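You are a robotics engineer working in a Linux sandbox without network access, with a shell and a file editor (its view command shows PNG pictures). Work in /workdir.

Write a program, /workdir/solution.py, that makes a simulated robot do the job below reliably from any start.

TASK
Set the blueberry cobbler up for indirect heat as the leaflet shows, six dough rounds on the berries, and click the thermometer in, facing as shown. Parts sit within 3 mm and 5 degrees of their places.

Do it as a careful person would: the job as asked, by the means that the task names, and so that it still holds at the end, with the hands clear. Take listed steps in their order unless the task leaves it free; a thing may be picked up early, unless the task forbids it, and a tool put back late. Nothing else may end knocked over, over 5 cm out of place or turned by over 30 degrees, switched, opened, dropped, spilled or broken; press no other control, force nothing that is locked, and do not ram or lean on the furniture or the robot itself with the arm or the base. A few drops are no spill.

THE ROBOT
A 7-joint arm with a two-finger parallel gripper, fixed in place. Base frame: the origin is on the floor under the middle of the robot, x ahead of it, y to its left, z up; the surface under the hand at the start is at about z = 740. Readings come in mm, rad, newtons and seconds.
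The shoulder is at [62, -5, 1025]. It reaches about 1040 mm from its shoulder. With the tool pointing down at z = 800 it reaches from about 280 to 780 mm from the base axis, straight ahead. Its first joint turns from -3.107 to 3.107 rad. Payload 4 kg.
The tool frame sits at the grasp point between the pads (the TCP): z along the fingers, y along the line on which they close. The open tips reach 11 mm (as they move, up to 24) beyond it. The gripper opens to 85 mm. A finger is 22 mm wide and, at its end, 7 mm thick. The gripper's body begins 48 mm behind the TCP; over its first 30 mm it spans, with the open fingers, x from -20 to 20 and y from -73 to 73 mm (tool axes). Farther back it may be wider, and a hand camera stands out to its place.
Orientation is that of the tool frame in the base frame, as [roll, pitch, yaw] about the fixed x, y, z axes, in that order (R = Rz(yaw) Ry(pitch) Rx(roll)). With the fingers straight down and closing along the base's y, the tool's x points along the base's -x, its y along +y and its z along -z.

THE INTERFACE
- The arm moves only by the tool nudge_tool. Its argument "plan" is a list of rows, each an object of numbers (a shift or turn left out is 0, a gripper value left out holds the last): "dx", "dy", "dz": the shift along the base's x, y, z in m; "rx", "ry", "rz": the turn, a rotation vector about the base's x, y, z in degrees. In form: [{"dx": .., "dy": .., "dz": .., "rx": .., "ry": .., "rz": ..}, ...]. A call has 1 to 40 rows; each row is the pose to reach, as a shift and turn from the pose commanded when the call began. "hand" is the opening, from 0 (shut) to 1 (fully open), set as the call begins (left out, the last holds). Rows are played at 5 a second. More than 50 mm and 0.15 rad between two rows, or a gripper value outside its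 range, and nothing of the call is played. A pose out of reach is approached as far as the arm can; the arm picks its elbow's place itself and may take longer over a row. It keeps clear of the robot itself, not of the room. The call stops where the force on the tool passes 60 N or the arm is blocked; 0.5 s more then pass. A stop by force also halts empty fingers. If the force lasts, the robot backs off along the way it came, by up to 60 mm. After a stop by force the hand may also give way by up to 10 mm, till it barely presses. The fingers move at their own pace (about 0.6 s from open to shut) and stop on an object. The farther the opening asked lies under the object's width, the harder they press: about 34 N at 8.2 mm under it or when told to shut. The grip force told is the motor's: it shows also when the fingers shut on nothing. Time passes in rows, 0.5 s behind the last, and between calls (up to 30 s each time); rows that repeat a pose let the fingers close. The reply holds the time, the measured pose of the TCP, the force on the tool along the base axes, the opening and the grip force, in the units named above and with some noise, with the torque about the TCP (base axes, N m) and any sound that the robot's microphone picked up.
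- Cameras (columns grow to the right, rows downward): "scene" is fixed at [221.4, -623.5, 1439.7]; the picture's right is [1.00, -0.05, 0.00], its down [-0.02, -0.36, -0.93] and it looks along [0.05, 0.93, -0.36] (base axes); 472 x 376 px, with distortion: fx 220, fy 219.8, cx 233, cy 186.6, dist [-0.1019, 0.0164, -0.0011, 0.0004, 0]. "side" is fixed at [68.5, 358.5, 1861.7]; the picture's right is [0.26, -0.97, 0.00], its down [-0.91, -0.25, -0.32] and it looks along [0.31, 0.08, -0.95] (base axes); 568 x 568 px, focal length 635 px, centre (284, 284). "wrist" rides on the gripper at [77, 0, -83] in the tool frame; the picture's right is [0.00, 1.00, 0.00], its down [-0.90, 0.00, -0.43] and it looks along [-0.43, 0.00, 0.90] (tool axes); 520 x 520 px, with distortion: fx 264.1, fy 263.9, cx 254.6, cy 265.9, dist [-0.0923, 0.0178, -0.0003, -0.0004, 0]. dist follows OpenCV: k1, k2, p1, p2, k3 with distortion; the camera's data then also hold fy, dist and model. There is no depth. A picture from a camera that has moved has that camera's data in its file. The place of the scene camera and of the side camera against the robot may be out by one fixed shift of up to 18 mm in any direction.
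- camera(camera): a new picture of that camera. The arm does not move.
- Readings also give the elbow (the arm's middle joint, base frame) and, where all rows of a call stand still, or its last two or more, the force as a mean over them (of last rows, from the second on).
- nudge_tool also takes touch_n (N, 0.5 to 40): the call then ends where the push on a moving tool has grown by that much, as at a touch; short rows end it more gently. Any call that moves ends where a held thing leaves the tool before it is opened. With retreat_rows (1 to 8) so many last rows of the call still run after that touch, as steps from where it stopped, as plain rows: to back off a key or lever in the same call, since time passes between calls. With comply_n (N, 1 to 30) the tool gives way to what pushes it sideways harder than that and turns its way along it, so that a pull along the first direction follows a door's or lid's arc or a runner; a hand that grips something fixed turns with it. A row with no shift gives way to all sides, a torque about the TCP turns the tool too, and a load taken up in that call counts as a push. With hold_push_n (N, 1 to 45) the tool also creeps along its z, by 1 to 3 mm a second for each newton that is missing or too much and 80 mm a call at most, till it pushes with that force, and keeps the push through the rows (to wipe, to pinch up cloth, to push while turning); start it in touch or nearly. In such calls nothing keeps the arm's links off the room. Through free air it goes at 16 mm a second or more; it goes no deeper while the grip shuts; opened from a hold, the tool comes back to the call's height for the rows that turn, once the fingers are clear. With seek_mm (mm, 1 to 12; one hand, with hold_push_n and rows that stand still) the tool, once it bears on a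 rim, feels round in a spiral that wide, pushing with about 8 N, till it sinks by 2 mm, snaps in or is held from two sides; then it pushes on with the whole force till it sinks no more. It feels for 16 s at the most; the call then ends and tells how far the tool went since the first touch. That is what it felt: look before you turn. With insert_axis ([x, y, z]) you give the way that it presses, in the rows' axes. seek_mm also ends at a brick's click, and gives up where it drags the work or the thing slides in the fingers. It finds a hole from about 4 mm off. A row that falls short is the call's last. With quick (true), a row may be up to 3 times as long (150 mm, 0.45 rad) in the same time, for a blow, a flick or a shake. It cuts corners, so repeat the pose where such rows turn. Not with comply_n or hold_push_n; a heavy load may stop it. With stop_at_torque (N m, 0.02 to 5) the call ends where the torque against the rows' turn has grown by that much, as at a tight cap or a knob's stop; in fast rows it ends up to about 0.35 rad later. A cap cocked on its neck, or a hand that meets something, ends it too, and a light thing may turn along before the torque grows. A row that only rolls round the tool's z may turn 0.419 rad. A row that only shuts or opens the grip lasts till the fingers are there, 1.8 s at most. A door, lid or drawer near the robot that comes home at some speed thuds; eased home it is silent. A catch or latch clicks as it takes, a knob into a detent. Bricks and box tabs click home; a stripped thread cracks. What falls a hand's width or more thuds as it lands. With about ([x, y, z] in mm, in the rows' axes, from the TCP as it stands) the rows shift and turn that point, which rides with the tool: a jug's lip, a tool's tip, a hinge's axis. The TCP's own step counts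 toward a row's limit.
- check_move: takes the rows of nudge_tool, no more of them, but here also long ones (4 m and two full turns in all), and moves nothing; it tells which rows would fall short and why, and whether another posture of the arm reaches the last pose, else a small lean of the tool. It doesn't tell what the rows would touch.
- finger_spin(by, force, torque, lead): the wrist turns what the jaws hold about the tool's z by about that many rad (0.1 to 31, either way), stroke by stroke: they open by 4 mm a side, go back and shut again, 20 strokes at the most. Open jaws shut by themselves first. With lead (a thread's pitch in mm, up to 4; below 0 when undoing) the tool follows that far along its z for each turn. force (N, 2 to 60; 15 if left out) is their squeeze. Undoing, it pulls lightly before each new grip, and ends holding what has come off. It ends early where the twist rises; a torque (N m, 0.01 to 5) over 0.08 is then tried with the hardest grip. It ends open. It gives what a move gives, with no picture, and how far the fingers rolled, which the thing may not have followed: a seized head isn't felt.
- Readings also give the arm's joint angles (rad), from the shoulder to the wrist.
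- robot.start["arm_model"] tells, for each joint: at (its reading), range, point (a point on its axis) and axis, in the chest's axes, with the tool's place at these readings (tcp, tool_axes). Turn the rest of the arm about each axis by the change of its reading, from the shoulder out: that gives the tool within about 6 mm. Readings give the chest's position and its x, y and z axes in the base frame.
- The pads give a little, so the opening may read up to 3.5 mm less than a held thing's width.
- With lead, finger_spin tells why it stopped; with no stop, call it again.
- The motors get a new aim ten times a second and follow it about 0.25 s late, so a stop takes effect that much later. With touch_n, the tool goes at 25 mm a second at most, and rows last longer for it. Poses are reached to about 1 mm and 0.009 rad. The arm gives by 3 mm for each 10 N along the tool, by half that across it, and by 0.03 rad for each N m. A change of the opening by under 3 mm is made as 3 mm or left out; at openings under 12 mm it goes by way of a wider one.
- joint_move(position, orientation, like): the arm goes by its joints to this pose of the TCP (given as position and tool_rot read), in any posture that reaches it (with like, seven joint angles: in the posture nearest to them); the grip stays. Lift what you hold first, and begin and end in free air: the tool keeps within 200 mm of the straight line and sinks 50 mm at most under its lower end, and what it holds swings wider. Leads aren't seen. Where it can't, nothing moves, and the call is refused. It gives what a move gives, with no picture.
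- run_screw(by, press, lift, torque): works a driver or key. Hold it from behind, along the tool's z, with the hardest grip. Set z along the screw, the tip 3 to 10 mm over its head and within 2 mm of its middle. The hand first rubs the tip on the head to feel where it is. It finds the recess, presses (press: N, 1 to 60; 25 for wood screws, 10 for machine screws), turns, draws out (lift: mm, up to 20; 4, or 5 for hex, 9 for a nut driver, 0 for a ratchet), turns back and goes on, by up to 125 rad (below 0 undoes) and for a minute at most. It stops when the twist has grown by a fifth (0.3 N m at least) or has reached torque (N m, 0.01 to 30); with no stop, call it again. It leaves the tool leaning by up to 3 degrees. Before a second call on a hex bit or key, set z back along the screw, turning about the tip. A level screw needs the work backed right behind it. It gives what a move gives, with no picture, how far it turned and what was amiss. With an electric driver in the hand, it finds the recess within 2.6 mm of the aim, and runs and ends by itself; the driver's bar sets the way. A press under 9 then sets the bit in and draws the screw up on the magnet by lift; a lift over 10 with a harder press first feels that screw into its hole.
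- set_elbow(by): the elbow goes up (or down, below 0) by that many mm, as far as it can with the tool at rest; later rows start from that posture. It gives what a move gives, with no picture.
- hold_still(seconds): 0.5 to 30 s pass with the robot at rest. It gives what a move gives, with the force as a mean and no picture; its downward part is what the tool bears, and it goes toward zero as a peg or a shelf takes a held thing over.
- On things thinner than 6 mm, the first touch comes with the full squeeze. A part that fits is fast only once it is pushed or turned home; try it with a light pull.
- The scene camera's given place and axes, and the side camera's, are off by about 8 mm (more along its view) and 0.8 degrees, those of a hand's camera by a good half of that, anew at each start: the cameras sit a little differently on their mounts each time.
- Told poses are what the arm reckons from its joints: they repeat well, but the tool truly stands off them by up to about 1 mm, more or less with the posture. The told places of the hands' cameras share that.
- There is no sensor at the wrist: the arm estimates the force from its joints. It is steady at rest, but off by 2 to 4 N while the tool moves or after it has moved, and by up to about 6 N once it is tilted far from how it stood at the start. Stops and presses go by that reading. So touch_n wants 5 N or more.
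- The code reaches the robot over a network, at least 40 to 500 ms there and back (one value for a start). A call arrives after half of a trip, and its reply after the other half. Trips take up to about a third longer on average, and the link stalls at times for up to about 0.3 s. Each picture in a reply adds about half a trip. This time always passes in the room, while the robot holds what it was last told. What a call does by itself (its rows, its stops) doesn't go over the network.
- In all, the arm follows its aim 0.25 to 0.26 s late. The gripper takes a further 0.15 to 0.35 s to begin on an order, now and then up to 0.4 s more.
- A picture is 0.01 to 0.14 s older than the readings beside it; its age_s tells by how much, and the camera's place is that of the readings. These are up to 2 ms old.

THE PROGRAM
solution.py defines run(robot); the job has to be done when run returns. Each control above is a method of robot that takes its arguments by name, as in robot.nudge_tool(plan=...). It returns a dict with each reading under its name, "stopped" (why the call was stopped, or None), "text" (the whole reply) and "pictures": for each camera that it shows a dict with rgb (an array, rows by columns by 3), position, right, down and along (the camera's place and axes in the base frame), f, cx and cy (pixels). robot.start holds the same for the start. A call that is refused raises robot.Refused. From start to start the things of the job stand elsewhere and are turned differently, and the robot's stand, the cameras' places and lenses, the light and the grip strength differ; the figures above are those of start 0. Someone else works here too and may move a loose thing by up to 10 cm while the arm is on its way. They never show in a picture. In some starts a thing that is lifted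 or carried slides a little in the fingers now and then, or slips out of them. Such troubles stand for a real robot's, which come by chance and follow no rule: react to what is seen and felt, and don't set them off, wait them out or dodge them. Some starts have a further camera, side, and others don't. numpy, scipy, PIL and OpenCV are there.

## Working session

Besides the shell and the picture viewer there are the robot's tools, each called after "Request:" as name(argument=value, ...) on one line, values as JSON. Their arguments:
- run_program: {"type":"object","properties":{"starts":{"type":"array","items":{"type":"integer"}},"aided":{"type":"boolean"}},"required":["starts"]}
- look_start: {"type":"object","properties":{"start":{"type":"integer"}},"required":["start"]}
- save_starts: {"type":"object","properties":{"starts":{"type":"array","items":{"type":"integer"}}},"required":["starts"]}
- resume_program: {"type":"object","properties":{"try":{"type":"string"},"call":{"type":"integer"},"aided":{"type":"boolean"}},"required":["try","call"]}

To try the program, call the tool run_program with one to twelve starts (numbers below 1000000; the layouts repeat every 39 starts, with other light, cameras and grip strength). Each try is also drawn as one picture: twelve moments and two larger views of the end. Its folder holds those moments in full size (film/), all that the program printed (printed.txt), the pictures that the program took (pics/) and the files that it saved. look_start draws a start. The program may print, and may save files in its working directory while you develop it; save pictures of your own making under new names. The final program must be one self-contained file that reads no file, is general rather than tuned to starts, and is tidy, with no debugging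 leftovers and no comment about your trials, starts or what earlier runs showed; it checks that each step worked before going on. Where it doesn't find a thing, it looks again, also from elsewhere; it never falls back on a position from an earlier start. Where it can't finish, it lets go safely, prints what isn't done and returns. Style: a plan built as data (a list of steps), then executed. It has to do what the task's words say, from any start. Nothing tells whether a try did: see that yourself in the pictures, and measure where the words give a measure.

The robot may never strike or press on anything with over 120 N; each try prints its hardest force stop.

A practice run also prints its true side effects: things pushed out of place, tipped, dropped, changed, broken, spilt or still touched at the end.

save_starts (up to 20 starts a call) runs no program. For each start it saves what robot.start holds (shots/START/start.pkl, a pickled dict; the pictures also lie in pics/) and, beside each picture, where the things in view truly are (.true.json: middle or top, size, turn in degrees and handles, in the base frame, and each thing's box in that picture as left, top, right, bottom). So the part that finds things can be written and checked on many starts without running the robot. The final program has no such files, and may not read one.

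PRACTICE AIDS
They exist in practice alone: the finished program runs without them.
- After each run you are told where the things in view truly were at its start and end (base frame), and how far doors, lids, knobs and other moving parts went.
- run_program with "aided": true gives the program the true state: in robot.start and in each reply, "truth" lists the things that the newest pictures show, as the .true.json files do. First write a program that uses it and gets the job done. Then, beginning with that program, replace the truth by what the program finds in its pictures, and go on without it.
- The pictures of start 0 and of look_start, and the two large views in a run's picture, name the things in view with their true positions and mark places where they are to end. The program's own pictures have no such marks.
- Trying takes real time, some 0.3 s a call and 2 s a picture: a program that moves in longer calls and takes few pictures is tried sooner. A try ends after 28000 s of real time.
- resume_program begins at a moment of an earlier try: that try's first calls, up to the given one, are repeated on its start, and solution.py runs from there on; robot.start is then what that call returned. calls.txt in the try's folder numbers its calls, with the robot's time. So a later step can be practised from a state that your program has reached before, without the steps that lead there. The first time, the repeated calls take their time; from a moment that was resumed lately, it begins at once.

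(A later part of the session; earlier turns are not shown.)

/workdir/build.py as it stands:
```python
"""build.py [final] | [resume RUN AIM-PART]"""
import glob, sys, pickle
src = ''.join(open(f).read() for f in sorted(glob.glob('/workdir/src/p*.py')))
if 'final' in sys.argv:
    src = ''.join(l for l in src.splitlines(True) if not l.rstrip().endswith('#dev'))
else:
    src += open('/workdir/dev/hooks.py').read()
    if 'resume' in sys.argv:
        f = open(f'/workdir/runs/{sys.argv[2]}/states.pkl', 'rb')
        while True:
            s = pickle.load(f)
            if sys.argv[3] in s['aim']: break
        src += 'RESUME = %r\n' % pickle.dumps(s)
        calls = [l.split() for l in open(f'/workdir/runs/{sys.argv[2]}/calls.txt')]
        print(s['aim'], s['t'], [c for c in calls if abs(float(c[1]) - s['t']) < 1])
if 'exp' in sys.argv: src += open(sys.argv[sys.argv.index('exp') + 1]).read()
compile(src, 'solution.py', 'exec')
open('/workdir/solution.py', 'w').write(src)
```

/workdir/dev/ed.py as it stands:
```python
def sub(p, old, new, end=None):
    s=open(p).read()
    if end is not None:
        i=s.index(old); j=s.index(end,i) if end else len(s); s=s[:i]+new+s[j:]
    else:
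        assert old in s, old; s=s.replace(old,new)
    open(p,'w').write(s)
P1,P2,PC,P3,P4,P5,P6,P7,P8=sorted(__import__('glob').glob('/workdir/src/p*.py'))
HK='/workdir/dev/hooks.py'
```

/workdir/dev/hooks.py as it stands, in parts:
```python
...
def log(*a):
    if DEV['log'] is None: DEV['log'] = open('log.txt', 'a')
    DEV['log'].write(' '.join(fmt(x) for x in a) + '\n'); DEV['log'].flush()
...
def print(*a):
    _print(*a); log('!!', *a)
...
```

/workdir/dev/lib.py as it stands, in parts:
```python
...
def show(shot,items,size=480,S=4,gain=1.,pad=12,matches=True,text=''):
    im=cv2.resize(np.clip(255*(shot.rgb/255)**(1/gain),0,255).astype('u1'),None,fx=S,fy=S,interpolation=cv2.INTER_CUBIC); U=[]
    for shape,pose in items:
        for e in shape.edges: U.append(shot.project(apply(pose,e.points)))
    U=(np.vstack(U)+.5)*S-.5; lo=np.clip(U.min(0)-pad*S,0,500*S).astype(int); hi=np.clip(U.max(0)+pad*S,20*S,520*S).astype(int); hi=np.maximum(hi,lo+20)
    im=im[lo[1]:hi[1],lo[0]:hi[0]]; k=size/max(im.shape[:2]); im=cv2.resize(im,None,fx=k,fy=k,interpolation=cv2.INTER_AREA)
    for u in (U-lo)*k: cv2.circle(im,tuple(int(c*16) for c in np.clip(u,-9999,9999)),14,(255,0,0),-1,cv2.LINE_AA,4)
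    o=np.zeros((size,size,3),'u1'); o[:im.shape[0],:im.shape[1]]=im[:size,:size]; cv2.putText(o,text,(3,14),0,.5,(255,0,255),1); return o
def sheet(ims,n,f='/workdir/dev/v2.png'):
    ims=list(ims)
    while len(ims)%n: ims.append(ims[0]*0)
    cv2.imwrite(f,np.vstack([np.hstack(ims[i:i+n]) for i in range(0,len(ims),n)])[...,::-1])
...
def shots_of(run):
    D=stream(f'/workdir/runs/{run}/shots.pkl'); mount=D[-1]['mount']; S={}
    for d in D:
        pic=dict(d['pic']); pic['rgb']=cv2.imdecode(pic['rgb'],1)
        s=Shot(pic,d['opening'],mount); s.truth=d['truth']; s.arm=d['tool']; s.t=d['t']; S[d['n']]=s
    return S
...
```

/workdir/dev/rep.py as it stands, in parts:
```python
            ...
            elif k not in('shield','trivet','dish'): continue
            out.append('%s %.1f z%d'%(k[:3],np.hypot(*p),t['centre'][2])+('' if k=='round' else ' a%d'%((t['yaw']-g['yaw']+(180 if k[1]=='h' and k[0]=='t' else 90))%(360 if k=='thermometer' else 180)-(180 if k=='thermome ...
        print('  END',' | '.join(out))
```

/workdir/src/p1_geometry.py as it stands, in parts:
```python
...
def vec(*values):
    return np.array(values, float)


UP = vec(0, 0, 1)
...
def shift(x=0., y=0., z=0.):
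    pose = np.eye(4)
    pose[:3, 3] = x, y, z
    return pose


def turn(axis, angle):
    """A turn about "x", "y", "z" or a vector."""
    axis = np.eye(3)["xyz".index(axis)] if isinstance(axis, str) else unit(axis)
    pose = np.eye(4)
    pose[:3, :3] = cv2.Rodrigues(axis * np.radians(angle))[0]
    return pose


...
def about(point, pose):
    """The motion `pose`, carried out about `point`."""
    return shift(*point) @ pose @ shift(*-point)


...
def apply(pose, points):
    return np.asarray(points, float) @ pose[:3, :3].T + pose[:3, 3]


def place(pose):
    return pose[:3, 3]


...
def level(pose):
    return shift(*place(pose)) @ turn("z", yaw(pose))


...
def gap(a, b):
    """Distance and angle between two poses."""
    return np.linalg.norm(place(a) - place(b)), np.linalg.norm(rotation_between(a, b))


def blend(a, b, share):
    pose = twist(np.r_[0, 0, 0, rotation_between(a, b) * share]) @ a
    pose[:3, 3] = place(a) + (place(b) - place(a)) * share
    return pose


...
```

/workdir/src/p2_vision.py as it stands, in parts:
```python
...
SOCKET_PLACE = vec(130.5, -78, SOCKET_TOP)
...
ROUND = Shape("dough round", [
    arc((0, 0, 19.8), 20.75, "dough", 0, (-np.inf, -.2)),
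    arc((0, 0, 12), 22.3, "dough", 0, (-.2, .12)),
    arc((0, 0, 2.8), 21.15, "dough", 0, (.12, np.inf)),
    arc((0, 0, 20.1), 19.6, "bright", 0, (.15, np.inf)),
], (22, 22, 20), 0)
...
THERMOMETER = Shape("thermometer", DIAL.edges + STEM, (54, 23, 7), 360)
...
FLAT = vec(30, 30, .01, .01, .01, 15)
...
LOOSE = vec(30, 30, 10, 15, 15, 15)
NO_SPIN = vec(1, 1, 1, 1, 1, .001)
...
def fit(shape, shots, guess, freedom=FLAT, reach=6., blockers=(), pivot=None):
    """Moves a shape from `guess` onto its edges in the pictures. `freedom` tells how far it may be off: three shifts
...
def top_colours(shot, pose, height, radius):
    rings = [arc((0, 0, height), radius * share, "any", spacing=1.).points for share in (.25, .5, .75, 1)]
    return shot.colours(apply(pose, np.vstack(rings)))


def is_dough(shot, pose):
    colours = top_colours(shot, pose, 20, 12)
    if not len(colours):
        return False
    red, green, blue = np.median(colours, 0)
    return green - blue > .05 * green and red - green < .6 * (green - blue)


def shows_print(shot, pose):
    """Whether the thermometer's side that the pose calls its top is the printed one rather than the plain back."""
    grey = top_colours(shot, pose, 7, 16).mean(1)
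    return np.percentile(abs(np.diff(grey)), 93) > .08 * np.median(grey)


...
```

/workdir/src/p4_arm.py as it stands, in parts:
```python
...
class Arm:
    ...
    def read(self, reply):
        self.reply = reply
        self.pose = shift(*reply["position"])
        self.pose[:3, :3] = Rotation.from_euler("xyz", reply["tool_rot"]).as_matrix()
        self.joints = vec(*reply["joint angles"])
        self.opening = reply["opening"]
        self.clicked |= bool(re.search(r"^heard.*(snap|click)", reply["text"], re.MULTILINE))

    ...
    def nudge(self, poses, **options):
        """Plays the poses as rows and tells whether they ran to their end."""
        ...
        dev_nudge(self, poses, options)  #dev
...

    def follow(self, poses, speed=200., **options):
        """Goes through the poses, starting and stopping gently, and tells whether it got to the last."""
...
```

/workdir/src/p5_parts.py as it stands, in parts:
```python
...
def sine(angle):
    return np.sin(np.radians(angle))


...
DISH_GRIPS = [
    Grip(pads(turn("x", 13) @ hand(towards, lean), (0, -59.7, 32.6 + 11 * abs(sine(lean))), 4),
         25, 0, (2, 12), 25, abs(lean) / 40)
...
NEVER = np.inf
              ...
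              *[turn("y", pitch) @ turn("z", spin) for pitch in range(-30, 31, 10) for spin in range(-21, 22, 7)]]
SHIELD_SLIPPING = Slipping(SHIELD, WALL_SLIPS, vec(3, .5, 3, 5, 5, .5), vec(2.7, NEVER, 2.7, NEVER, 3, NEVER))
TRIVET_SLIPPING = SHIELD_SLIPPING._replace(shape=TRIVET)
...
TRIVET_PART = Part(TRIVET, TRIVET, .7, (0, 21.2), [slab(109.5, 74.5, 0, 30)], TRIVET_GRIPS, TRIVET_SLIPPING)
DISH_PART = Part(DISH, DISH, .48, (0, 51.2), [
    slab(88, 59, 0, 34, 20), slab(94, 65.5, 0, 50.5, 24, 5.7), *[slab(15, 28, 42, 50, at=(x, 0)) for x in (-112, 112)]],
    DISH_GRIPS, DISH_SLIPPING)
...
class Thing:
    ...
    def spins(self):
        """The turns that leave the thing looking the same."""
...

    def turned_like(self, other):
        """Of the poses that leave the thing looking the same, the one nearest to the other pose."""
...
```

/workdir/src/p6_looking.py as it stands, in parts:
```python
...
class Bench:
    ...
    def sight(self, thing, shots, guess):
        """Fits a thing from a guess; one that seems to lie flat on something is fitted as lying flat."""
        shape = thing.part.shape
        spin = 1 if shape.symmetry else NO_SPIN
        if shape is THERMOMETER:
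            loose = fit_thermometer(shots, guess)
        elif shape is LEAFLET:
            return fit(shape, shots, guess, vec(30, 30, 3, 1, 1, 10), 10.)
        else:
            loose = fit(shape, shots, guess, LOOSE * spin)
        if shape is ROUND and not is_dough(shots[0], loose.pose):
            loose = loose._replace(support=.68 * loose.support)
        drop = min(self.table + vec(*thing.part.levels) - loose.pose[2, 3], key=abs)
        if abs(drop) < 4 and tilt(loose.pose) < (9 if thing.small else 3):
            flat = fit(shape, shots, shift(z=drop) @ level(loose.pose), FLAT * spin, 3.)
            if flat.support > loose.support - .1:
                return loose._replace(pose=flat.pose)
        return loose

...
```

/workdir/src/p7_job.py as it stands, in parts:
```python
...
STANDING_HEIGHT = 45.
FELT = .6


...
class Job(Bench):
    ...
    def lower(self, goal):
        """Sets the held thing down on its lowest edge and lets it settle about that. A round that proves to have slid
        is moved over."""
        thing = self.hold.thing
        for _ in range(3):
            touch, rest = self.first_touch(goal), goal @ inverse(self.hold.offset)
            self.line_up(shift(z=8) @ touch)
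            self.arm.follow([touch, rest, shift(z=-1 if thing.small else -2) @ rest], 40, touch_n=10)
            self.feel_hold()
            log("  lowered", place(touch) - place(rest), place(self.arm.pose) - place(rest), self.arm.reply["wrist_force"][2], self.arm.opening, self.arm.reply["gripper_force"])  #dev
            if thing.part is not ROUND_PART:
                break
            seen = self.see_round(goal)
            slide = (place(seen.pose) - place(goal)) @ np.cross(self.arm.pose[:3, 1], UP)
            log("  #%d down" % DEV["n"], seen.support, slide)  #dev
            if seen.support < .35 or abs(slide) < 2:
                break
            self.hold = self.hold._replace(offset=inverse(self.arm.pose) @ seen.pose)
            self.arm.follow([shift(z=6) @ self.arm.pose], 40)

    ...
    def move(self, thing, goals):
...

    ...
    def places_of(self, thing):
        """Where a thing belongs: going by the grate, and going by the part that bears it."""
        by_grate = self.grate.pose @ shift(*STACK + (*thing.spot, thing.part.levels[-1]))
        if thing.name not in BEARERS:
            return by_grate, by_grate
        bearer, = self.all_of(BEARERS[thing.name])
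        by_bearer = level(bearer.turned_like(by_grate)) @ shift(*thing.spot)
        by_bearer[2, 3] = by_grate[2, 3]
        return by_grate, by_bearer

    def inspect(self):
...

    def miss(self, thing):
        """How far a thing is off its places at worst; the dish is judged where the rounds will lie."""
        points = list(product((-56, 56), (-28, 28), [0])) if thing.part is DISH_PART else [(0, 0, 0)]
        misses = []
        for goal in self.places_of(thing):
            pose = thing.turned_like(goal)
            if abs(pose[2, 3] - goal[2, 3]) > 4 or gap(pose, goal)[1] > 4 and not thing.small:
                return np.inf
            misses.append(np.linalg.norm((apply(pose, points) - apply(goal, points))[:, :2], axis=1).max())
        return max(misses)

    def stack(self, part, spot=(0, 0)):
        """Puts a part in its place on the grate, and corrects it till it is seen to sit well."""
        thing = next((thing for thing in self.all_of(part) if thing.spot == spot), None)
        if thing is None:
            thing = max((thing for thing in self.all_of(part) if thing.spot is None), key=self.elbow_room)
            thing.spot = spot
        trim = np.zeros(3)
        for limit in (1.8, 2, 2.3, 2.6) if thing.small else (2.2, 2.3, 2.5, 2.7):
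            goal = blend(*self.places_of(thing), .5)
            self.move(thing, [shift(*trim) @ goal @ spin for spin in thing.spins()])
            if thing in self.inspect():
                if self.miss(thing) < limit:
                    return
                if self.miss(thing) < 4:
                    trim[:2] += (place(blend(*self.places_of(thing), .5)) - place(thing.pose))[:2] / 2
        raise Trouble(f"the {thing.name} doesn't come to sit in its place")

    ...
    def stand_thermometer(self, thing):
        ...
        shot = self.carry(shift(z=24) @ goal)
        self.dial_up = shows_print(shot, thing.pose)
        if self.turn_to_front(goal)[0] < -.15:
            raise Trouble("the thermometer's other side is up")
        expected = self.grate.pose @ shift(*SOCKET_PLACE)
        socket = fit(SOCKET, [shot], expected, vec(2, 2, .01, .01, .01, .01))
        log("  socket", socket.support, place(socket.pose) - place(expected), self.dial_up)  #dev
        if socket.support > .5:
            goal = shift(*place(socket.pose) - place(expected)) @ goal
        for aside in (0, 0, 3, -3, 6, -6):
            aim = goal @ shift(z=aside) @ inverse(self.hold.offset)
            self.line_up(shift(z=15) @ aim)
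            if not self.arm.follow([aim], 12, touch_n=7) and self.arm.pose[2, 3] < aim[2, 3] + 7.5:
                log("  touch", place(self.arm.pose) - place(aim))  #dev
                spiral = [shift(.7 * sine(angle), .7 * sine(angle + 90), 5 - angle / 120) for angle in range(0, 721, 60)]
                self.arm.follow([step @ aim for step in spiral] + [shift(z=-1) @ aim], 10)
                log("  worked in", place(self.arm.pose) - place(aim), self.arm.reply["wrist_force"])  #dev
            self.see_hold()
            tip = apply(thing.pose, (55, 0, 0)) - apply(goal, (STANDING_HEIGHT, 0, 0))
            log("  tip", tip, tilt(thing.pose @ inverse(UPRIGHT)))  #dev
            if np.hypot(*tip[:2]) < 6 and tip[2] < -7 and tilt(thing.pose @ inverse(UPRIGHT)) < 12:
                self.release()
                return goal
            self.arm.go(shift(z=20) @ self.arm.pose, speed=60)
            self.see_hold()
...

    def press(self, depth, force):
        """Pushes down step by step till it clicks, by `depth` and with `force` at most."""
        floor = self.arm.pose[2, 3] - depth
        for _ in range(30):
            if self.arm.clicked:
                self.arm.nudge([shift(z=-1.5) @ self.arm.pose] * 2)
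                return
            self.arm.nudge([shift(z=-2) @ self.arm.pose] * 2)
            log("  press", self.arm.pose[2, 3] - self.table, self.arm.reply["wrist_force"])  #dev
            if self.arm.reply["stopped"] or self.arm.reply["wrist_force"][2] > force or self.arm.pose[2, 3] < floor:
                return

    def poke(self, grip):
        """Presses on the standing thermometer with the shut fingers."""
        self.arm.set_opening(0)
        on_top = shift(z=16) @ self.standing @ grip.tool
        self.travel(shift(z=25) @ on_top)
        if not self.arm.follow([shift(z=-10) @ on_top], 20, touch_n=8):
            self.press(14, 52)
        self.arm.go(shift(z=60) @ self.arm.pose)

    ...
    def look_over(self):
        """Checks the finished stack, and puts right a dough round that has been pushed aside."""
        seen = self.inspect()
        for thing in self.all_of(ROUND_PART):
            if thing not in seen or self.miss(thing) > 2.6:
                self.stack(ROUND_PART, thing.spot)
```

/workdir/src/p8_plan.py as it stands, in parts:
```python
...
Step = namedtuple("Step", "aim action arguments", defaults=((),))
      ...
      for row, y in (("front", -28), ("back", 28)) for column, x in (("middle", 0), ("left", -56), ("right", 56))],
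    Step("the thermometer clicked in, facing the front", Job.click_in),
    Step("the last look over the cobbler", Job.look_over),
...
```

```bash
cd /workdir; cat > dev/t41.py <<'EOF'
exec(open('/workdir/dev/lib.py').read())
S=shots_of('033_start7'); ims=[]
for ns,c in (((45,46,54,55),(299.9,-182.1,746.5)),((80,81,89,90),(406,-286,748))):
    for n in ns:
        s=S[n]; g=shift(*c)@ (turn('z',0))
        f=fit(ROUND,[s],g,LOOSE*NO_SPIN)
        col=top_colours(s,f.pose,20,12)
        print(n,f.support.round(2),np.median(col,0),is_dough(s,f.pose),s.eye)
        ims.append(show(s,[(ROUND,f.pose)],240,pad=25,text=str(n)))
sheet(ims,4)
EOF
python3 dev/t41.py
```

```text
45 0.91 [254.87 254.83 244.14] False [ 261.29 -221.33  959.73]
46 0.96 [254.79 254.73 216.87] True [ 338.5  -125.25  959.63]
54 0.91 [254.87 254.9  228.47] True [ 262.09 -221.03  959.13]
55 0.79 [254.72 254.67 201.  ] True [ 337.99 -125.24  958.93]
80 0.9 [254.87 254.88 247.36] False [ 366.6  -326.61  956.05]
81 0.83 [254.75 254.75 237.02] True [ 443.41 -234.91  956.93]
89 0.88 [254.67 254.7  236.08] True [ 366.63 -327.31  956.44]
90 0.82 [254.92 254.9  210.07] True [ 443.33 -234.81  957.94]
```

View /workdir/dev/v2.png

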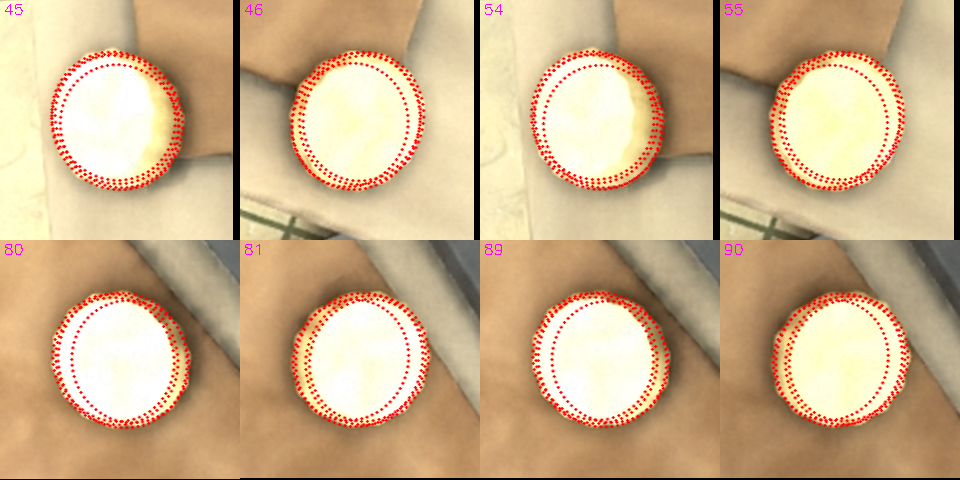

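```bash
cd /workdir; cat > /tmp/c.py <<'EOF'
exec(open('/workdir/dev/ed.py').read())
sub(P2, 'def is_dough(shot, pose):', '''def is_dough(shot, pose):
    """Whether the top is pale yellow, or as nearly so as it can look where the picture is burnt out."""
    colours = top_colours(shot, pose, 20, 12)
    if not len(colours):
        return False
    red, green, blue = np.median(colours, 0)
    return green - blue > (2 if green > 253 else .05 * green) and red - green < .6 * (green - blue)


''', 'def shows_print')
sub(P6, '''        if shape is ROUND and not is_dough(shots[0], loose.pose):
''', '''        unmoved = thing.pose is not None and gap(loose.pose, thing.pose)[0] < 6
        if shape is ROUND and not (unmoved or any(is_dough(shot, loose.pose) for shot in shots)):
''')
sub(P6, '''            flat = fit(shape, shots, shift(z=drop) @ level(loose.pose), FLAT * spin, 3.)
''', '''            lying = shift(z=drop) @ level(loose.pose) @ turn("y", -1 if shape is THERMOMETER else 0)
            flat = fit(shape, shots, lying, FLAT * spin, 3.)
''')
sub(P5, '(0, -59.7, 32.6', '(0, -60.3, 32.6')
sub(P5, 'vec(2.7, NEVER, 2.7, NEVER, 3, NEVER))', 'vec(2.7, NEVER, 4.5, NEVER, 3, NEVER))')
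sub(P7, 'shift(z=-1 if thing.small else -2) @ rest', 'shift(z=-1 if thing.small else -3) @ rest')
sub(P7, '''        by_bearer[2, 3] = by_grate[2, 3]
        return by_grate, by_bearer
''', '''        by_bearer[2, 3] = by_grate[2, 3]
        return by_grate, blend(by_grate, by_bearer, .75 if bearer.part is TRIVET_PART else 1)
''')
sub(P7, '    def miss(self, thing):', '''    def miss(self, thing):
        """How far a thing is off its places at worst. The dish may be 1 mm more off where the outer rounds lie."""
        misses = []
        for goal in self.places_of(thing):
            pose = thing.turned_like(goal)
            if abs(pose[2, 3] - goal[2, 3]) > 4 or gap(pose, goal)[1] > 4 and not thing.small:
                return np.inf
            misses.append(np.hypot(*(place(pose) - place(goal))[:2]))
            if thing.part is DISH_PART:
                misses += [np.hypot(*(apply(pose, spot) - apply(goal, spot))[:2]) - 1
                           for spot in product((-56, 56), (-28, 28), [0])]
        return max(misses)

''', '    def stack(self')
sub(P7, '''            self.move(thing, [shift(*trim) @ goal @ spin for spin in thing.spins()])
''', '''            recoil = shift(y=DISH_RECOIL if part is DISH_PART else 0)
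            self.move(thing, [shift(*trim) @ goal @ spin @ recoil for spin in thing.spins()])
''')
sub(P7, '''FELT = .6
''', '''FELT = .6  # The least grip force that tells a round from empty fingers.
DISH_RECOIL = 1.  # How far the dish springs back towards the hand as the fingers open.
''')
sub(P7, '''            goal = shift(*place(socket.pose) - place(expected)) @ goal
''', '''            goal = shift(*(place(socket.pose) - place(expected)) / 2) @ goal
''')
sub(P7, '''                spiral = [shift(.7 * sine(angle), .7 * sine(angle + 90), 5 - angle / 120) for angle in range(0, 721, 60)]
                self.arm.follow([step @ aim for step in spiral] + [shift(z=-1) @ aim], 10)
''', '''                spiral = [turn("z", angle) @ shift(.5 + angle / 720, 0, 5 - angle / 90) for angle in range(0, 721, 60)]
                self.arm.follow([shift(*place(step)) @ aim for step in spiral] + [shift(z=-3) @ aim], 10)
''')
sub(P7, '    def press(self, depth, force):', '''    def press(self, depth, force):
        """Pushes straight down step by step till it clicks, by `depth` and with `force` at most. Each step makes up
        for how the arm gives way sideways. Where it goes hard, the thermometer is rocked in the socket."""
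        start, mouth = self.arm.pose, apply(self.grate.pose, SOCKET_PLACE - 4 * UP)
        for count in range(30):
            clicked, sunk = self.arm.clicked, start[2, 3] - self.arm.pose[2, 3]
            lower = shift(z=-sunk - (1.5 if clicked else 2)) @ start
            hard = self.arm.reply["wrist_force"][2] > 22 and not clicked and count % 2
            rocking = [about(mouth, turn(turn("z", angle)[:3, 0], 2.5)) @ lower for angle in range(0, 361, 45) if hard]
            self.arm.nudge([lower, *rocking, lower])
            log("  press", self.arm.pose[2, 3] - self.table, (place(self.arm.pose) - place(start))[:2], self.arm.reply["wrist_force"], bool(hard))  #dev
            if clicked or self.arm.reply["stopped"] or self.arm.reply["wrist_force"][2] > force or sunk > depth:
                return

''', '    def poke(self')
sub(P7, 'self.miss(thing) > 2.6:', 'self.miss(thing) > 2.3:')
sub(P7, '''"""Checks the finished stack, and puts right a dough round that has been pushed aside."""''', '''"""Checks the filled dish, and puts right a dough round that has been pushed aside."""''')
sub(P8, '''    Step("the thermometer clicked in''', '''    Step("a look over the six rounds", Job.look_over),
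    Step("the thermometer clicked in''')
sub('/workdir/dev/rep.py', "(180 if k=='thermometer' else 90))))", "(180 if k=='thermometer' else 90)))+(' TILT%d'%t['tilt'] if t['tilt']>1 else ''))")
EOF
python3 /tmp/c.py; python3 build.py; grep -n "def look_over" -A8 src/p7_job.py
```

```text
467:    def look_over(self):
468-        """Checks the filled dish, and puts right a dough round that has been pushed aside."""
469-        seen = self.inspect()
470-        for thing in self.all_of(ROUND_PART):
471-            if thing not in seen or self.miss(thing) > 2.3:
472-                self.stack(ROUND_PART, thing.spot)
```

Request:
run_program(starts=[16,17,18,19,21,22,23,24], aided=true)

```text
start 16: the program ran to its end; ended at 665 s after 313 calls; force stops 0; side effects: none; picture: runs/036_start16/film.png
truly, at the start (base frame, mm): iron baking grate middle [709.0, -54.0, 757.0], turned -135.0 degrees; heat shield middle [933.0, 139.0, 750.0], turned -136.0 degrees; wire trivet middle [488.0, -369.0, 755.0], turned -95.0 degrees; blueberry dish middle [368.0, -149.0, 766.0], turned -126.0 degrees; dough round middle [647.0, 287.0, 750.0], turned -62.0 degrees; dough round middle [572.0, 149.0, 758.0], turned 51.0 degrees; dough round middle [526.0, 77.0, 758.0], turned -91.0 degrees; dough round middle [707.0, 179.0, 755.0], turned -134.0 degrees; dough round middle [632.0, 76.0, 758.0], turned -45.0 degrees; dough round middle [548.0, -16.0, 756.0], turned -125.0 degrees; grate thermometer middle [844.0, 354.0, 748.0], turned -126.0 degrees; floured board middle [607.0, 102.0, 744.0], turned -137.0 degrees
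truly, at the end (base frame, mm): iron baking grate middle [709.0, -54.0, 757.0], turned -135.0 degrees; heat shield middle [719.0, -45.0, 767.0], turned -135.0 degrees; wire trivet middle [719.0, -45.0, 776.0], turned -136.0 degrees; blueberry dish middle [719.0, -44.0, 817.0], turned 44.0 degrees; dough round middle [739.0, -64.0, 835.0], turned -122.0 degrees; dough round middle [740.0, 16.0, 835.0], turned 35.0 degrees; dough round middle [660.0, -63.0, 835.0], turned -106.0 degrees; dough round middle [700.0, -25.0, 835.0], turned 175.0 degrees; dough round middle [780.0, -24.0, 835.0], turned -53.0 degrees; dough round middle [699.0, -103.0, 835.0], turned -79.0 degrees; grate thermometer middle [561.0, -90.0, 798.0], turned -135.0 degrees; floured board middle [607.0, 103.0, 744.0], turned -137.0 degrees; leaflet middle [934.0, -194.0, 873.0], turned -138.0 degrees; wooden block middle [750.0, 290.0, 751.0], turned -135.0 degrees
Done.

start 17: the program ran to its end; ended at 504 s after 266 calls; force stops 0; side effects: none; picture: runs/036_start17/film.png
truly, at the start (base frame, mm): iron baking grate middle [452.0, -440.0, 757.0], turned 176.0 degrees; heat shield middle [726.0, -448.0, 750.0], turned 77.0 degrees; wire trivet middle [70.0, -608.0, 755.0], turned -161.0 degrees; blueberry dish middle [138.0, -270.0, 766.0], turned -174.0 degrees; dough round middle [528.0, -215.0, 758.0], turned 177.0 degrees; dough round middle [433.0, -188.0, 758.0], turned -85.0 degrees; dough round middle [341.0, -180.0, 758.0], turned -100.0 degrees; dough round middle [524.0, -289.0, 758.0], turned -114.0 degrees; dough round middle [414.0, -275.0, 758.0], turned -100.0 degrees; dough round middle [340.0, -291.0, 758.0], turned 16.0 degrees; grate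 thermometer middle [590.0, -191.0, 752.0], turned -77.0 degrees; floured board middle [450.0, -247.0, 744.0], turned 177.0 degrees; wooden block middle [685.0, -225.0, 751.0], turned -180.0 degrees
truly, at the end (base frame, mm): iron baking grate middle [452.0, -440.0, 757.0], turned 176.0 degrees; heat shield middle [466.0, -442.0, 767.0], turned -4.0 degrees; wire trivet middle [467.0, -443.0, 776.0], turned 176.0 degrees; blueberry dish middle [466.0, -442.0, 817.0], turned -5.0 degrees; dough round middle [409.0, -464.0, 835.0], turned -150.0 degrees; dough round middle [524.0, -418.0, 835.0], turned -105.0 degrees; dough round middle [468.0, -413.0, 835.0], turned -170.0 degrees; dough round middle [464.0, -470.0, 835.0], turned -156.0 degrees; dough round middle [412.0, -409.0, 835.0], turned -29.0 degrees; dough round middle [520.0, -474.0, 835.0], turned 18.0 degrees; grate thermometer middle [327.0, -353.0, 798.0], turned 176.0 degrees; floured board middle [450.0, -247.0, 744.0], turned 177.0 degrees; wooden block middle [685.0, -225.0, 751.0], turned -180.0 degrees; leaflet middle [483.0, -699.0, 873.0], turned 179.0 degrees
Trouble with the heat shield on the grate: the heat shield isn't where it was.
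Done.

start 18: the program ran to its end; ended at 942 s after 503 calls; force stops 0; side effects: none; picture: runs/036_start18/film.png
truly, at the start (base frame, mm): iron baking grate middle [540.0, 480.0, 757.0], turned -88.0 degrees; heat shield middle [528.0, 781.0, 750.0], turned -176.0 degrees; wire trivet middle [561.0, 186.0, 755.0], turned 180.0 degrees; blueberry dish middle [348.0, 174.0, 766.0], turned -85.0 degrees; dough round middle [271.0, 595.0, 756.0], turned -93.0 degrees; dough round middle [274.0, 460.0, 757.0], turned -145.0 degrees; dough round middle [274.0, 364.0, 750.0], turned -62.0 degrees; dough round middle [347.0, 837.0, 750.0], turned 62.0 degrees; dough round middle [392.0, 583.0, 758.0], turned -58.0 degrees; dough round middle [391.0, 418.0, 758.0], turned -70.0 degrees; grate thermometer middle [350.0, 675.0, 748.0], turned 66.0 degrees; floured board middle [343.0, 505.0, 744.0], turned -90.0 degrees
truly, at the end (base frame, mm): iron baking grate middle [540.0, 480.0, 757.0], turned -88.0 degrees; heat shield middle [541.0, 493.0, 767.0], turned 92.0 degrees; wire trivet middle [540.0, 492.0, 776.0], turned 92.0 degrees; blueberry dish middle [540.0, 493.0, 817.0], turned 92.0 degrees; dough round middle [512.0, 492.0, 835.0], turned -114.0 degrees; dough round middle [510.0, 550.0, 835.0], turned 143.0 degrees; dough round middle [513.0, 437.0, 835.0], turned -77.0 degrees; dough round middle [568.0, 494.0, 833.0], turned -13.0 degrees; dough round middle [569.0, 438.0, 835.0], turned -64.0 degrees; dough round middle [566.0, 551.0, 835.0], turned -76.0 degrees; grate thermometer middle [466.0, 347.0, 798.0], turned -88.0 degrees; floured board middle [343.0, 505.0, 744.0], turned -90.0 degrees; leaflet middle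 [800.0, 499.0, 873.0], turned -91.0 degrees; wooden block middle [325.0, 735.0, 751.0], turned -90.0 degrees
Trouble with finding the grate and the parts: a thermometer isn't to be found.
Trouble with the front middle dough round: the dough round isn't in the fingers.
Trouble with the front left dough round: the dough round isn't in the fingers.
Trouble with the front left dough round: the dough round isn't in the fingers.
Trouble with the back middle dough round: the dough round isn't in the fingers.
Done.

start 19: the program ran to its end; ended at 64 s after 30 calls; force stops 0; side effects: none; picture: runs/036_start19/film.png
truly, at the start (base frame, mm): iron baking grate middle [579.0, 496.0, 757.0], turned -93.0 degrees; heat shield middle [557.0, 781.0, 750.0], turned 17.0 degrees; wire trivet middle [679.0, 86.0, 755.0], turned -178.0 degrees; blueberry dish middle [394.0, 175.0, 766.0], turned -94.0 degrees; dough round middle [345.0, 608.0, 757.0], turned -53.0 degrees; dough round middle [344.0, 489.0, 758.0], turned -67.0 degrees; dough round middle [342.0, 349.0, 750.0], turned 81.0 degrees; dough round middle [418.0, 565.0, 758.0], turned -21.0 degrees; dough round middle [418.0, 489.0, 758.0], turned 2.0 degrees; dough round middle [586.0, 253.0, 750.0], turned -32.0 degrees; grate thermometer middle [337.0, 696.0, 748.0], turned 5.0 degrees; gas valve middle [445.0, -100.0, 764.0], turned -90.0 degrees; gas valve middle [515.0, -100.0, 764.0], turned -73.0 degrees; gas valve middle [585.0, -100.0, 764.0], turned -56.0 degrees; sealing washer middle [457.0, -185.0, 762.0], turned -90.0 degrees; sealing washer middle [515.0, -185.0, 762.0], turned -90.0 degrees
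truly, at the end (base frame, mm): iron baking grate middle [579.0, 496.0, 757.0], turned -93.0 degrees; heat shield middle [557.0, 781.0, 750.0], turned 17.0 degrees; wire trivet middle [679.0, 86.0, 755.0], turned -178.0 degrees; blueberry dish middle [394.0, 175.0, 766.0], turned -94.0 degrees; dough round middle [345.0, 608.0, 757.0], turned -53.0 degrees; dough round middle [344.0, 489.0, 758.0], turned -67.0 degrees; dough round middle [342.0, 349.0, 750.0], turned 81.0 degrees; dough round middle [418.0, 565.0, 758.0], turned -21.0 degrees; dough round middle [418.0, 489.0, 758.0], turned 2.0 degrees; dough round middle [586.0, 253.0, 750.0], turned -32.0 degrees; grate thermometer middle [337.0, 696.0, 748.0], turned 5.0 degrees; wooden block middle [375.0, 735.0, 751.0], turned -90.0 degrees; floured board middle [381.0, 489.0, 744.0], turned -90.0 degrees; leaflet middle [828.0, 578.0, 873.0], turned -87.0 degrees
Trouble with the heat shield on the grate: there is no way to take the heat shield.
Trouble with the heat shield on the grate: there is no way to take the heat shield.
Trouble with the heat shield on the grate: there is no way to take the heat shield.
Trouble with the heat shield on the grate: there is no way to take the heat shield.
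Trouble with the heat shield on the grate: there is no way to take the heat shield.
Trouble with the heat shield on the grate: there is no way to take the heat shield.
Not done: the heat shield on the grate; the trivet in the shield; the dish on the trivet; the front middle dough round; the front left dough round; the front right dough round; the back middle dough round; the back left dough round; the back right dough round; a look over the six rounds; the thermometer clicked in, facing the front; the last look over the cobbler.

start 21: the program ran to its end; ended at 665 s after 367 calls; force stops 0; side effects: none; picture: runs/036_start21/film.png
truly, at the start (base frame, mm): iron baking grate middle [732.0, -23.0, 757.0], turned -135.0 degrees; heat shield middle [973.0, 144.0, 750.0], turned -55.0 degrees; wire trivet middle [491.0, -272.0, 755.0], turned -140.0 degrees; blueberry dish middle [386.0, -136.0, 766.0], turned 48.0 degrees; dough round middle [664.0, 248.0, 756.0], turned 69.0 degrees; dough round middle [588.0, 151.0, 758.0], turned -112.0 degrees; dough round middle [485.0, 81.0, 756.0], turned 165.0 degrees; dough round middle [717.0, 167.0, 758.0], turned 48.0 degrees; dough round middle [640.0, 98.0, 758.0], turned -43.0 degrees; dough round middle [586.0, 45.0, 758.0], turned -20.0 degrees; grate thermometer middle [826.0, 371.0, 748.0], turned 114.0 degrees; leaflet middle [812.0, -266.0, 873.0], turned -138.0 degrees; floured board middle [614.0, 124.0, 744.0], turned -135.0 degrees; gas valve middle [258.0, -400.0, 764.0], turned -118.0 degrees; gas valve middle [307.0, -449.0, 764.0], turned -101.0 degrees; gas valve middle [209.0, -350.0, 764.0], turned -135.0 degrees
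truly, at the end (base frame, mm): iron baking grate middle [732.0, -23.0, 757.0], turned -135.0 degrees; heat shield middle [742.0, -15.0, 767.0], turned -135.0 degrees; wire trivet middle [743.0, -15.0, 776.0], turned -135.0 degrees; blueberry dish middle [742.0, -14.0, 817.0], turned -135.0 degrees; dough round middle [762.0, 45.0, 835.0], turned 77.0 degrees; dough round middle [802.0, 6.0, 835.0], turned -126.0 degrees; dough round middle [722.0, 6.0, 835.0], turned -81.0 degrees; dough round middle [722.0, -73.0, 835.0], turned 34.0 degrees; dough round middle [761.0, -33.0, 835.0], turned -73.0 degrees; dough round middle [682.0, -34.0, 835.0], turned 24.0 degrees; grate thermometer middle [584.0, -60.0, 798.0], turned -135.0 degrees; floured board middle [614.0, 124.0, 744.0], turned -135.0 degrees; wooden block middle [750.0, 290.0, 751.0], turned -135.0 degrees; leaflet middle [812.0, -266.0, 873.0], turned -138.0 degrees
Done.

start 22: the program ran to its end; ended at 584 s after 332 calls; force stops 0; side effects: none; picture: runs/036_start22/film.png
truly, at the start (base frame, mm): iron baking grate middle [486.0, 443.0, 757.0], turned -88.0 degrees; heat shield middle [448.0, 744.0, 750.0], turned 7.0 degrees; wire trivet middle [529.0, 53.0, 755.0], turned -114.0 degrees; blueberry dish middle [315.0, 21.0, 766.0], turned 99.0 degrees; dough round middle [254.0, 810.0, 750.0], turned 155.0 degrees; dough round middle [256.0, 455.0, 758.0], turned -67.0 degrees; dough round middle [245.0, 360.0, 758.0], turned -144.0 degrees; dough round middle [324.0, 558.0, 758.0], turned 91.0 degrees; dough round middle [459.0, 245.0, 750.0], turned -153.0 degrees; dough round middle [324.0, 325.0, 755.0], turned -109.0 degrees; grate thermometer middle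 [231.0, 540.0, 755.0], turned 160.0 degrees; floured board middle [293.0, 455.0, 744.0], turned -90.0 degrees; wooden block middle [275.0, 685.0, 751.0], turned -90.0 degrees
truly, at the end (base frame, mm): iron baking grate middle [486.0, 443.0, 757.0], turned -88.0 degrees; heat shield middle [486.0, 458.0, 767.0], turned 92.0 degrees; wire trivet middle [487.0, 457.0, 776.0], turned -88.0 degrees; blueberry dish middle [487.0, 458.0, 817.0], turned -88.0 degrees; dough round middle [458.0, 457.0, 835.0], turned 82.0 degrees; dough round middle [516.0, 403.0, 835.0], turned -88.0 degrees; dough round middle [460.0, 401.0, 835.0], turned -157.0 degrees; dough round middle [512.0, 514.0, 835.0], turned 78.0 degrees; dough round middle [515.0, 458.0, 835.0], turned -175.0 degrees; dough round middle [457.0, 512.0, 835.0], turned -114.0 degrees; grate thermometer middle [412.0, 310.0, 798.0], turned -88.0 degrees; floured board middle [293.0, 455.0, 744.0], turned -90.0 degrees; leaflet middle [713.0, 430.0, 873.0], turned -91.0 degrees; wooden block middle [275.0, 685.0, 751.0], turned -90.0 degrees
Done.

start 23: the program ran to its end; ended at 597 s after 317 calls; force stops 0; side effects: none; picture: runs/036_start23/film.png
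truly, at the start (base frame, mm): iron baking grate middle [542.0, 484.0, 757.0], turned -88.0 degrees; heat shield middle [517.0, 791.0, 750.0], turned 18.0 degrees; wire trivet middle [585.0, 136.0, 755.0], turned -19.0 degrees; blueberry dish middle [360.0, 177.0, 766.0], turned -82.0 degrees; dough round middle [294.0, 478.0, 758.0], turned 91.0 degrees; dough round middle [303.0, 402.0, 758.0], turned -14.0 degrees; dough round middle [308.0, 659.0, 750.0], turned 58.0 degrees; dough round middle [263.0, 846.0, 750.0], turned 60.0 degrees; dough round middle [373.0, 497.0, 758.0], turned 6.0 degrees; dough round middle [533.0, 293.0, 750.0], turned 168.0 degrees; grate thermometer middle [352.0, 572.0, 756.0], turned -170.0 degrees; floured board middle [336.0, 494.0, 744.0], turned -86.0 degrees
truly, at the end (base frame, mm): iron baking grate middle [542.0, 484.0, 757.0], turned -88.0 degrees; heat shield middle [541.0, 499.0, 767.0], turned 92.0 degrees; wire trivet middle [542.0, 500.0, 776.0], turned -88.0 degrees; blueberry dish middle [550.0, 497.0, 817.0], turned 90.0 degrees; dough round middle [294.0, 478.0, 758.0], turned 91.0 degrees; dough round middle [515.0, 553.0, 835.0], turned -50.0 degrees; dough round middle [308.0, 659.0, 750.0], turned 58.0 degrees; dough round middle [523.0, 497.0, 835.0], turned -8.0 degrees; dough round middle [373.0, 497.0, 758.0], turned 6.0 degrees; dough round middle [533.0, 293.0, 750.0], turned 168.0 degrees; grate thermometer middle [352.0, 572.0, 756.0], turned -170.0 degrees; floured board middle [336.0, 494.0, 744.0], turned -86.0 degrees; leaflet middle [792.0, 563.0, 873.0], turned -89.0 degrees; wooden block middle [325.0, 735.0, 751.0], turned -90.0 degrees
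Trouble with finding the grate and the parts: a thermometer isn't to be found.
Trouble with the front left dough round: the dough round doesn't come to sit in its place.
Trouble with the front left dough round: the fingers met something on the way to the dough round.
Trouble with the front left dough round: the fingers met something on the way to the dough round.
Trouble with the front left dough round: the fingers met something on the way to the dough round.
Trouble with the front left dough round: the fingers met something on the way to the dough round.
Trouble with the front left dough round: the fingers met something on the way to the dough round.
Not done: the front left dough round; the front right dough round; the back middle dough round; the back left dough round; the back right dough round; a look over the six rounds; the thermometer clicked in, facing the front; the last look over the cobbler.

start 24: the program ran to its end; ended at 553 s after 340 calls; force stops 0; side effects: none; picture: runs/036_start24/film.png
truly, at the start (base frame, mm): iron baking grate middle [473.0, -433.0, 757.0], turned -178.0 degrees; heat shield middle [756.0, -416.0, 750.0], turned 178.0 degrees; wire trivet middle [117.0, -542.0, 755.0], turned -173.0 degrees; blueberry dish middle [77.0, -296.0, 766.0], turned -3.0 degrees; dough round middle [426.0, -257.0, 758.0], turned -2.0 degrees; dough round middle [527.0, -268.0, 758.0], turned -18.0 degrees; dough round middle [372.0, -193.0, 754.0], turned 80.0 degrees; dough round middle [836.0, -249.0, 750.0], turned -47.0 degrees; dough round middle [347.0, -282.0, 750.0], turned -174.0 degrees; dough round middle [653.0, -261.0, 750.0], turned -55.0 degrees; grate thermometer middle [758.0, -172.0, 748.0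], turned -99.0 degrees; leaflet middle [510.0, -690.0, 873.0], turned -179.0 degrees; gas valve middle [-100.0, -435.0, 764.0], turned -146.0 degrees; gas valve middle [-100.0, -365.0, 764.0], turned -163.0 degrees; floured board middle [505.0, -243.0, 744.0], turned 180.0 degrees; gas valve middle [-100.0, -295.0, 764.0], turned 180.0 degrees
truly, at the end (base frame, mm): iron baking grate middle [473.0, -433.0, 757.0], turned -178.0 degrees; heat shield middle [487.0, -432.0, 767.0], turned -179.0 degrees; wire trivet middle [487.0, -432.0, 776.0], turned -178.0 degrees; blueberry dish middle [488.0, -433.0, 817.0], turned -178.0 degrees; dough round middle [488.0, -460.0, 835.0], turned -46.0 degrees; dough round middle [543.0, -402.0, 835.0], turned -32.0 degrees; dough round middle [430.0, -406.0, 835.0], turned 148.0 degrees; dough round middle [486.0, -404.0, 835.0], turned -112.0 degrees; dough round middle [545.0, -459.0, 835.0], turned 171.0 degrees; dough round middle [432.0, -463.0, 835.0], turned -83.0 degrees; grate thermometer middle [758.0, -172.0, 748.0], turned -99.0 degrees; wooden block middle [735.0, -225.0, 751.0], turned -180.0 degrees; floured board middle [505.0, -243.0, 744.0], turned 180.0 degrees
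Trouble with the thermometer clicked in, facing the front: there is no way to take the thermometer.
Trouble with the thermometer clicked in, facing the front: there is no way to take the thermometer.
Trouble with the thermometer clicked in, facing the front: there is no way to take the thermometer.
Trouble with the thermometer clicked in, facing the front: there is no way to take the thermometer.
Trouble with the thermometer clicked in, facing the front: there is no way to take the thermometer.
Trouble with the thermometer clicked in, facing the front: there is no way to take the thermometer.
Not done: the thermometer clicked in, facing the front; the last look over the cobbler.
```

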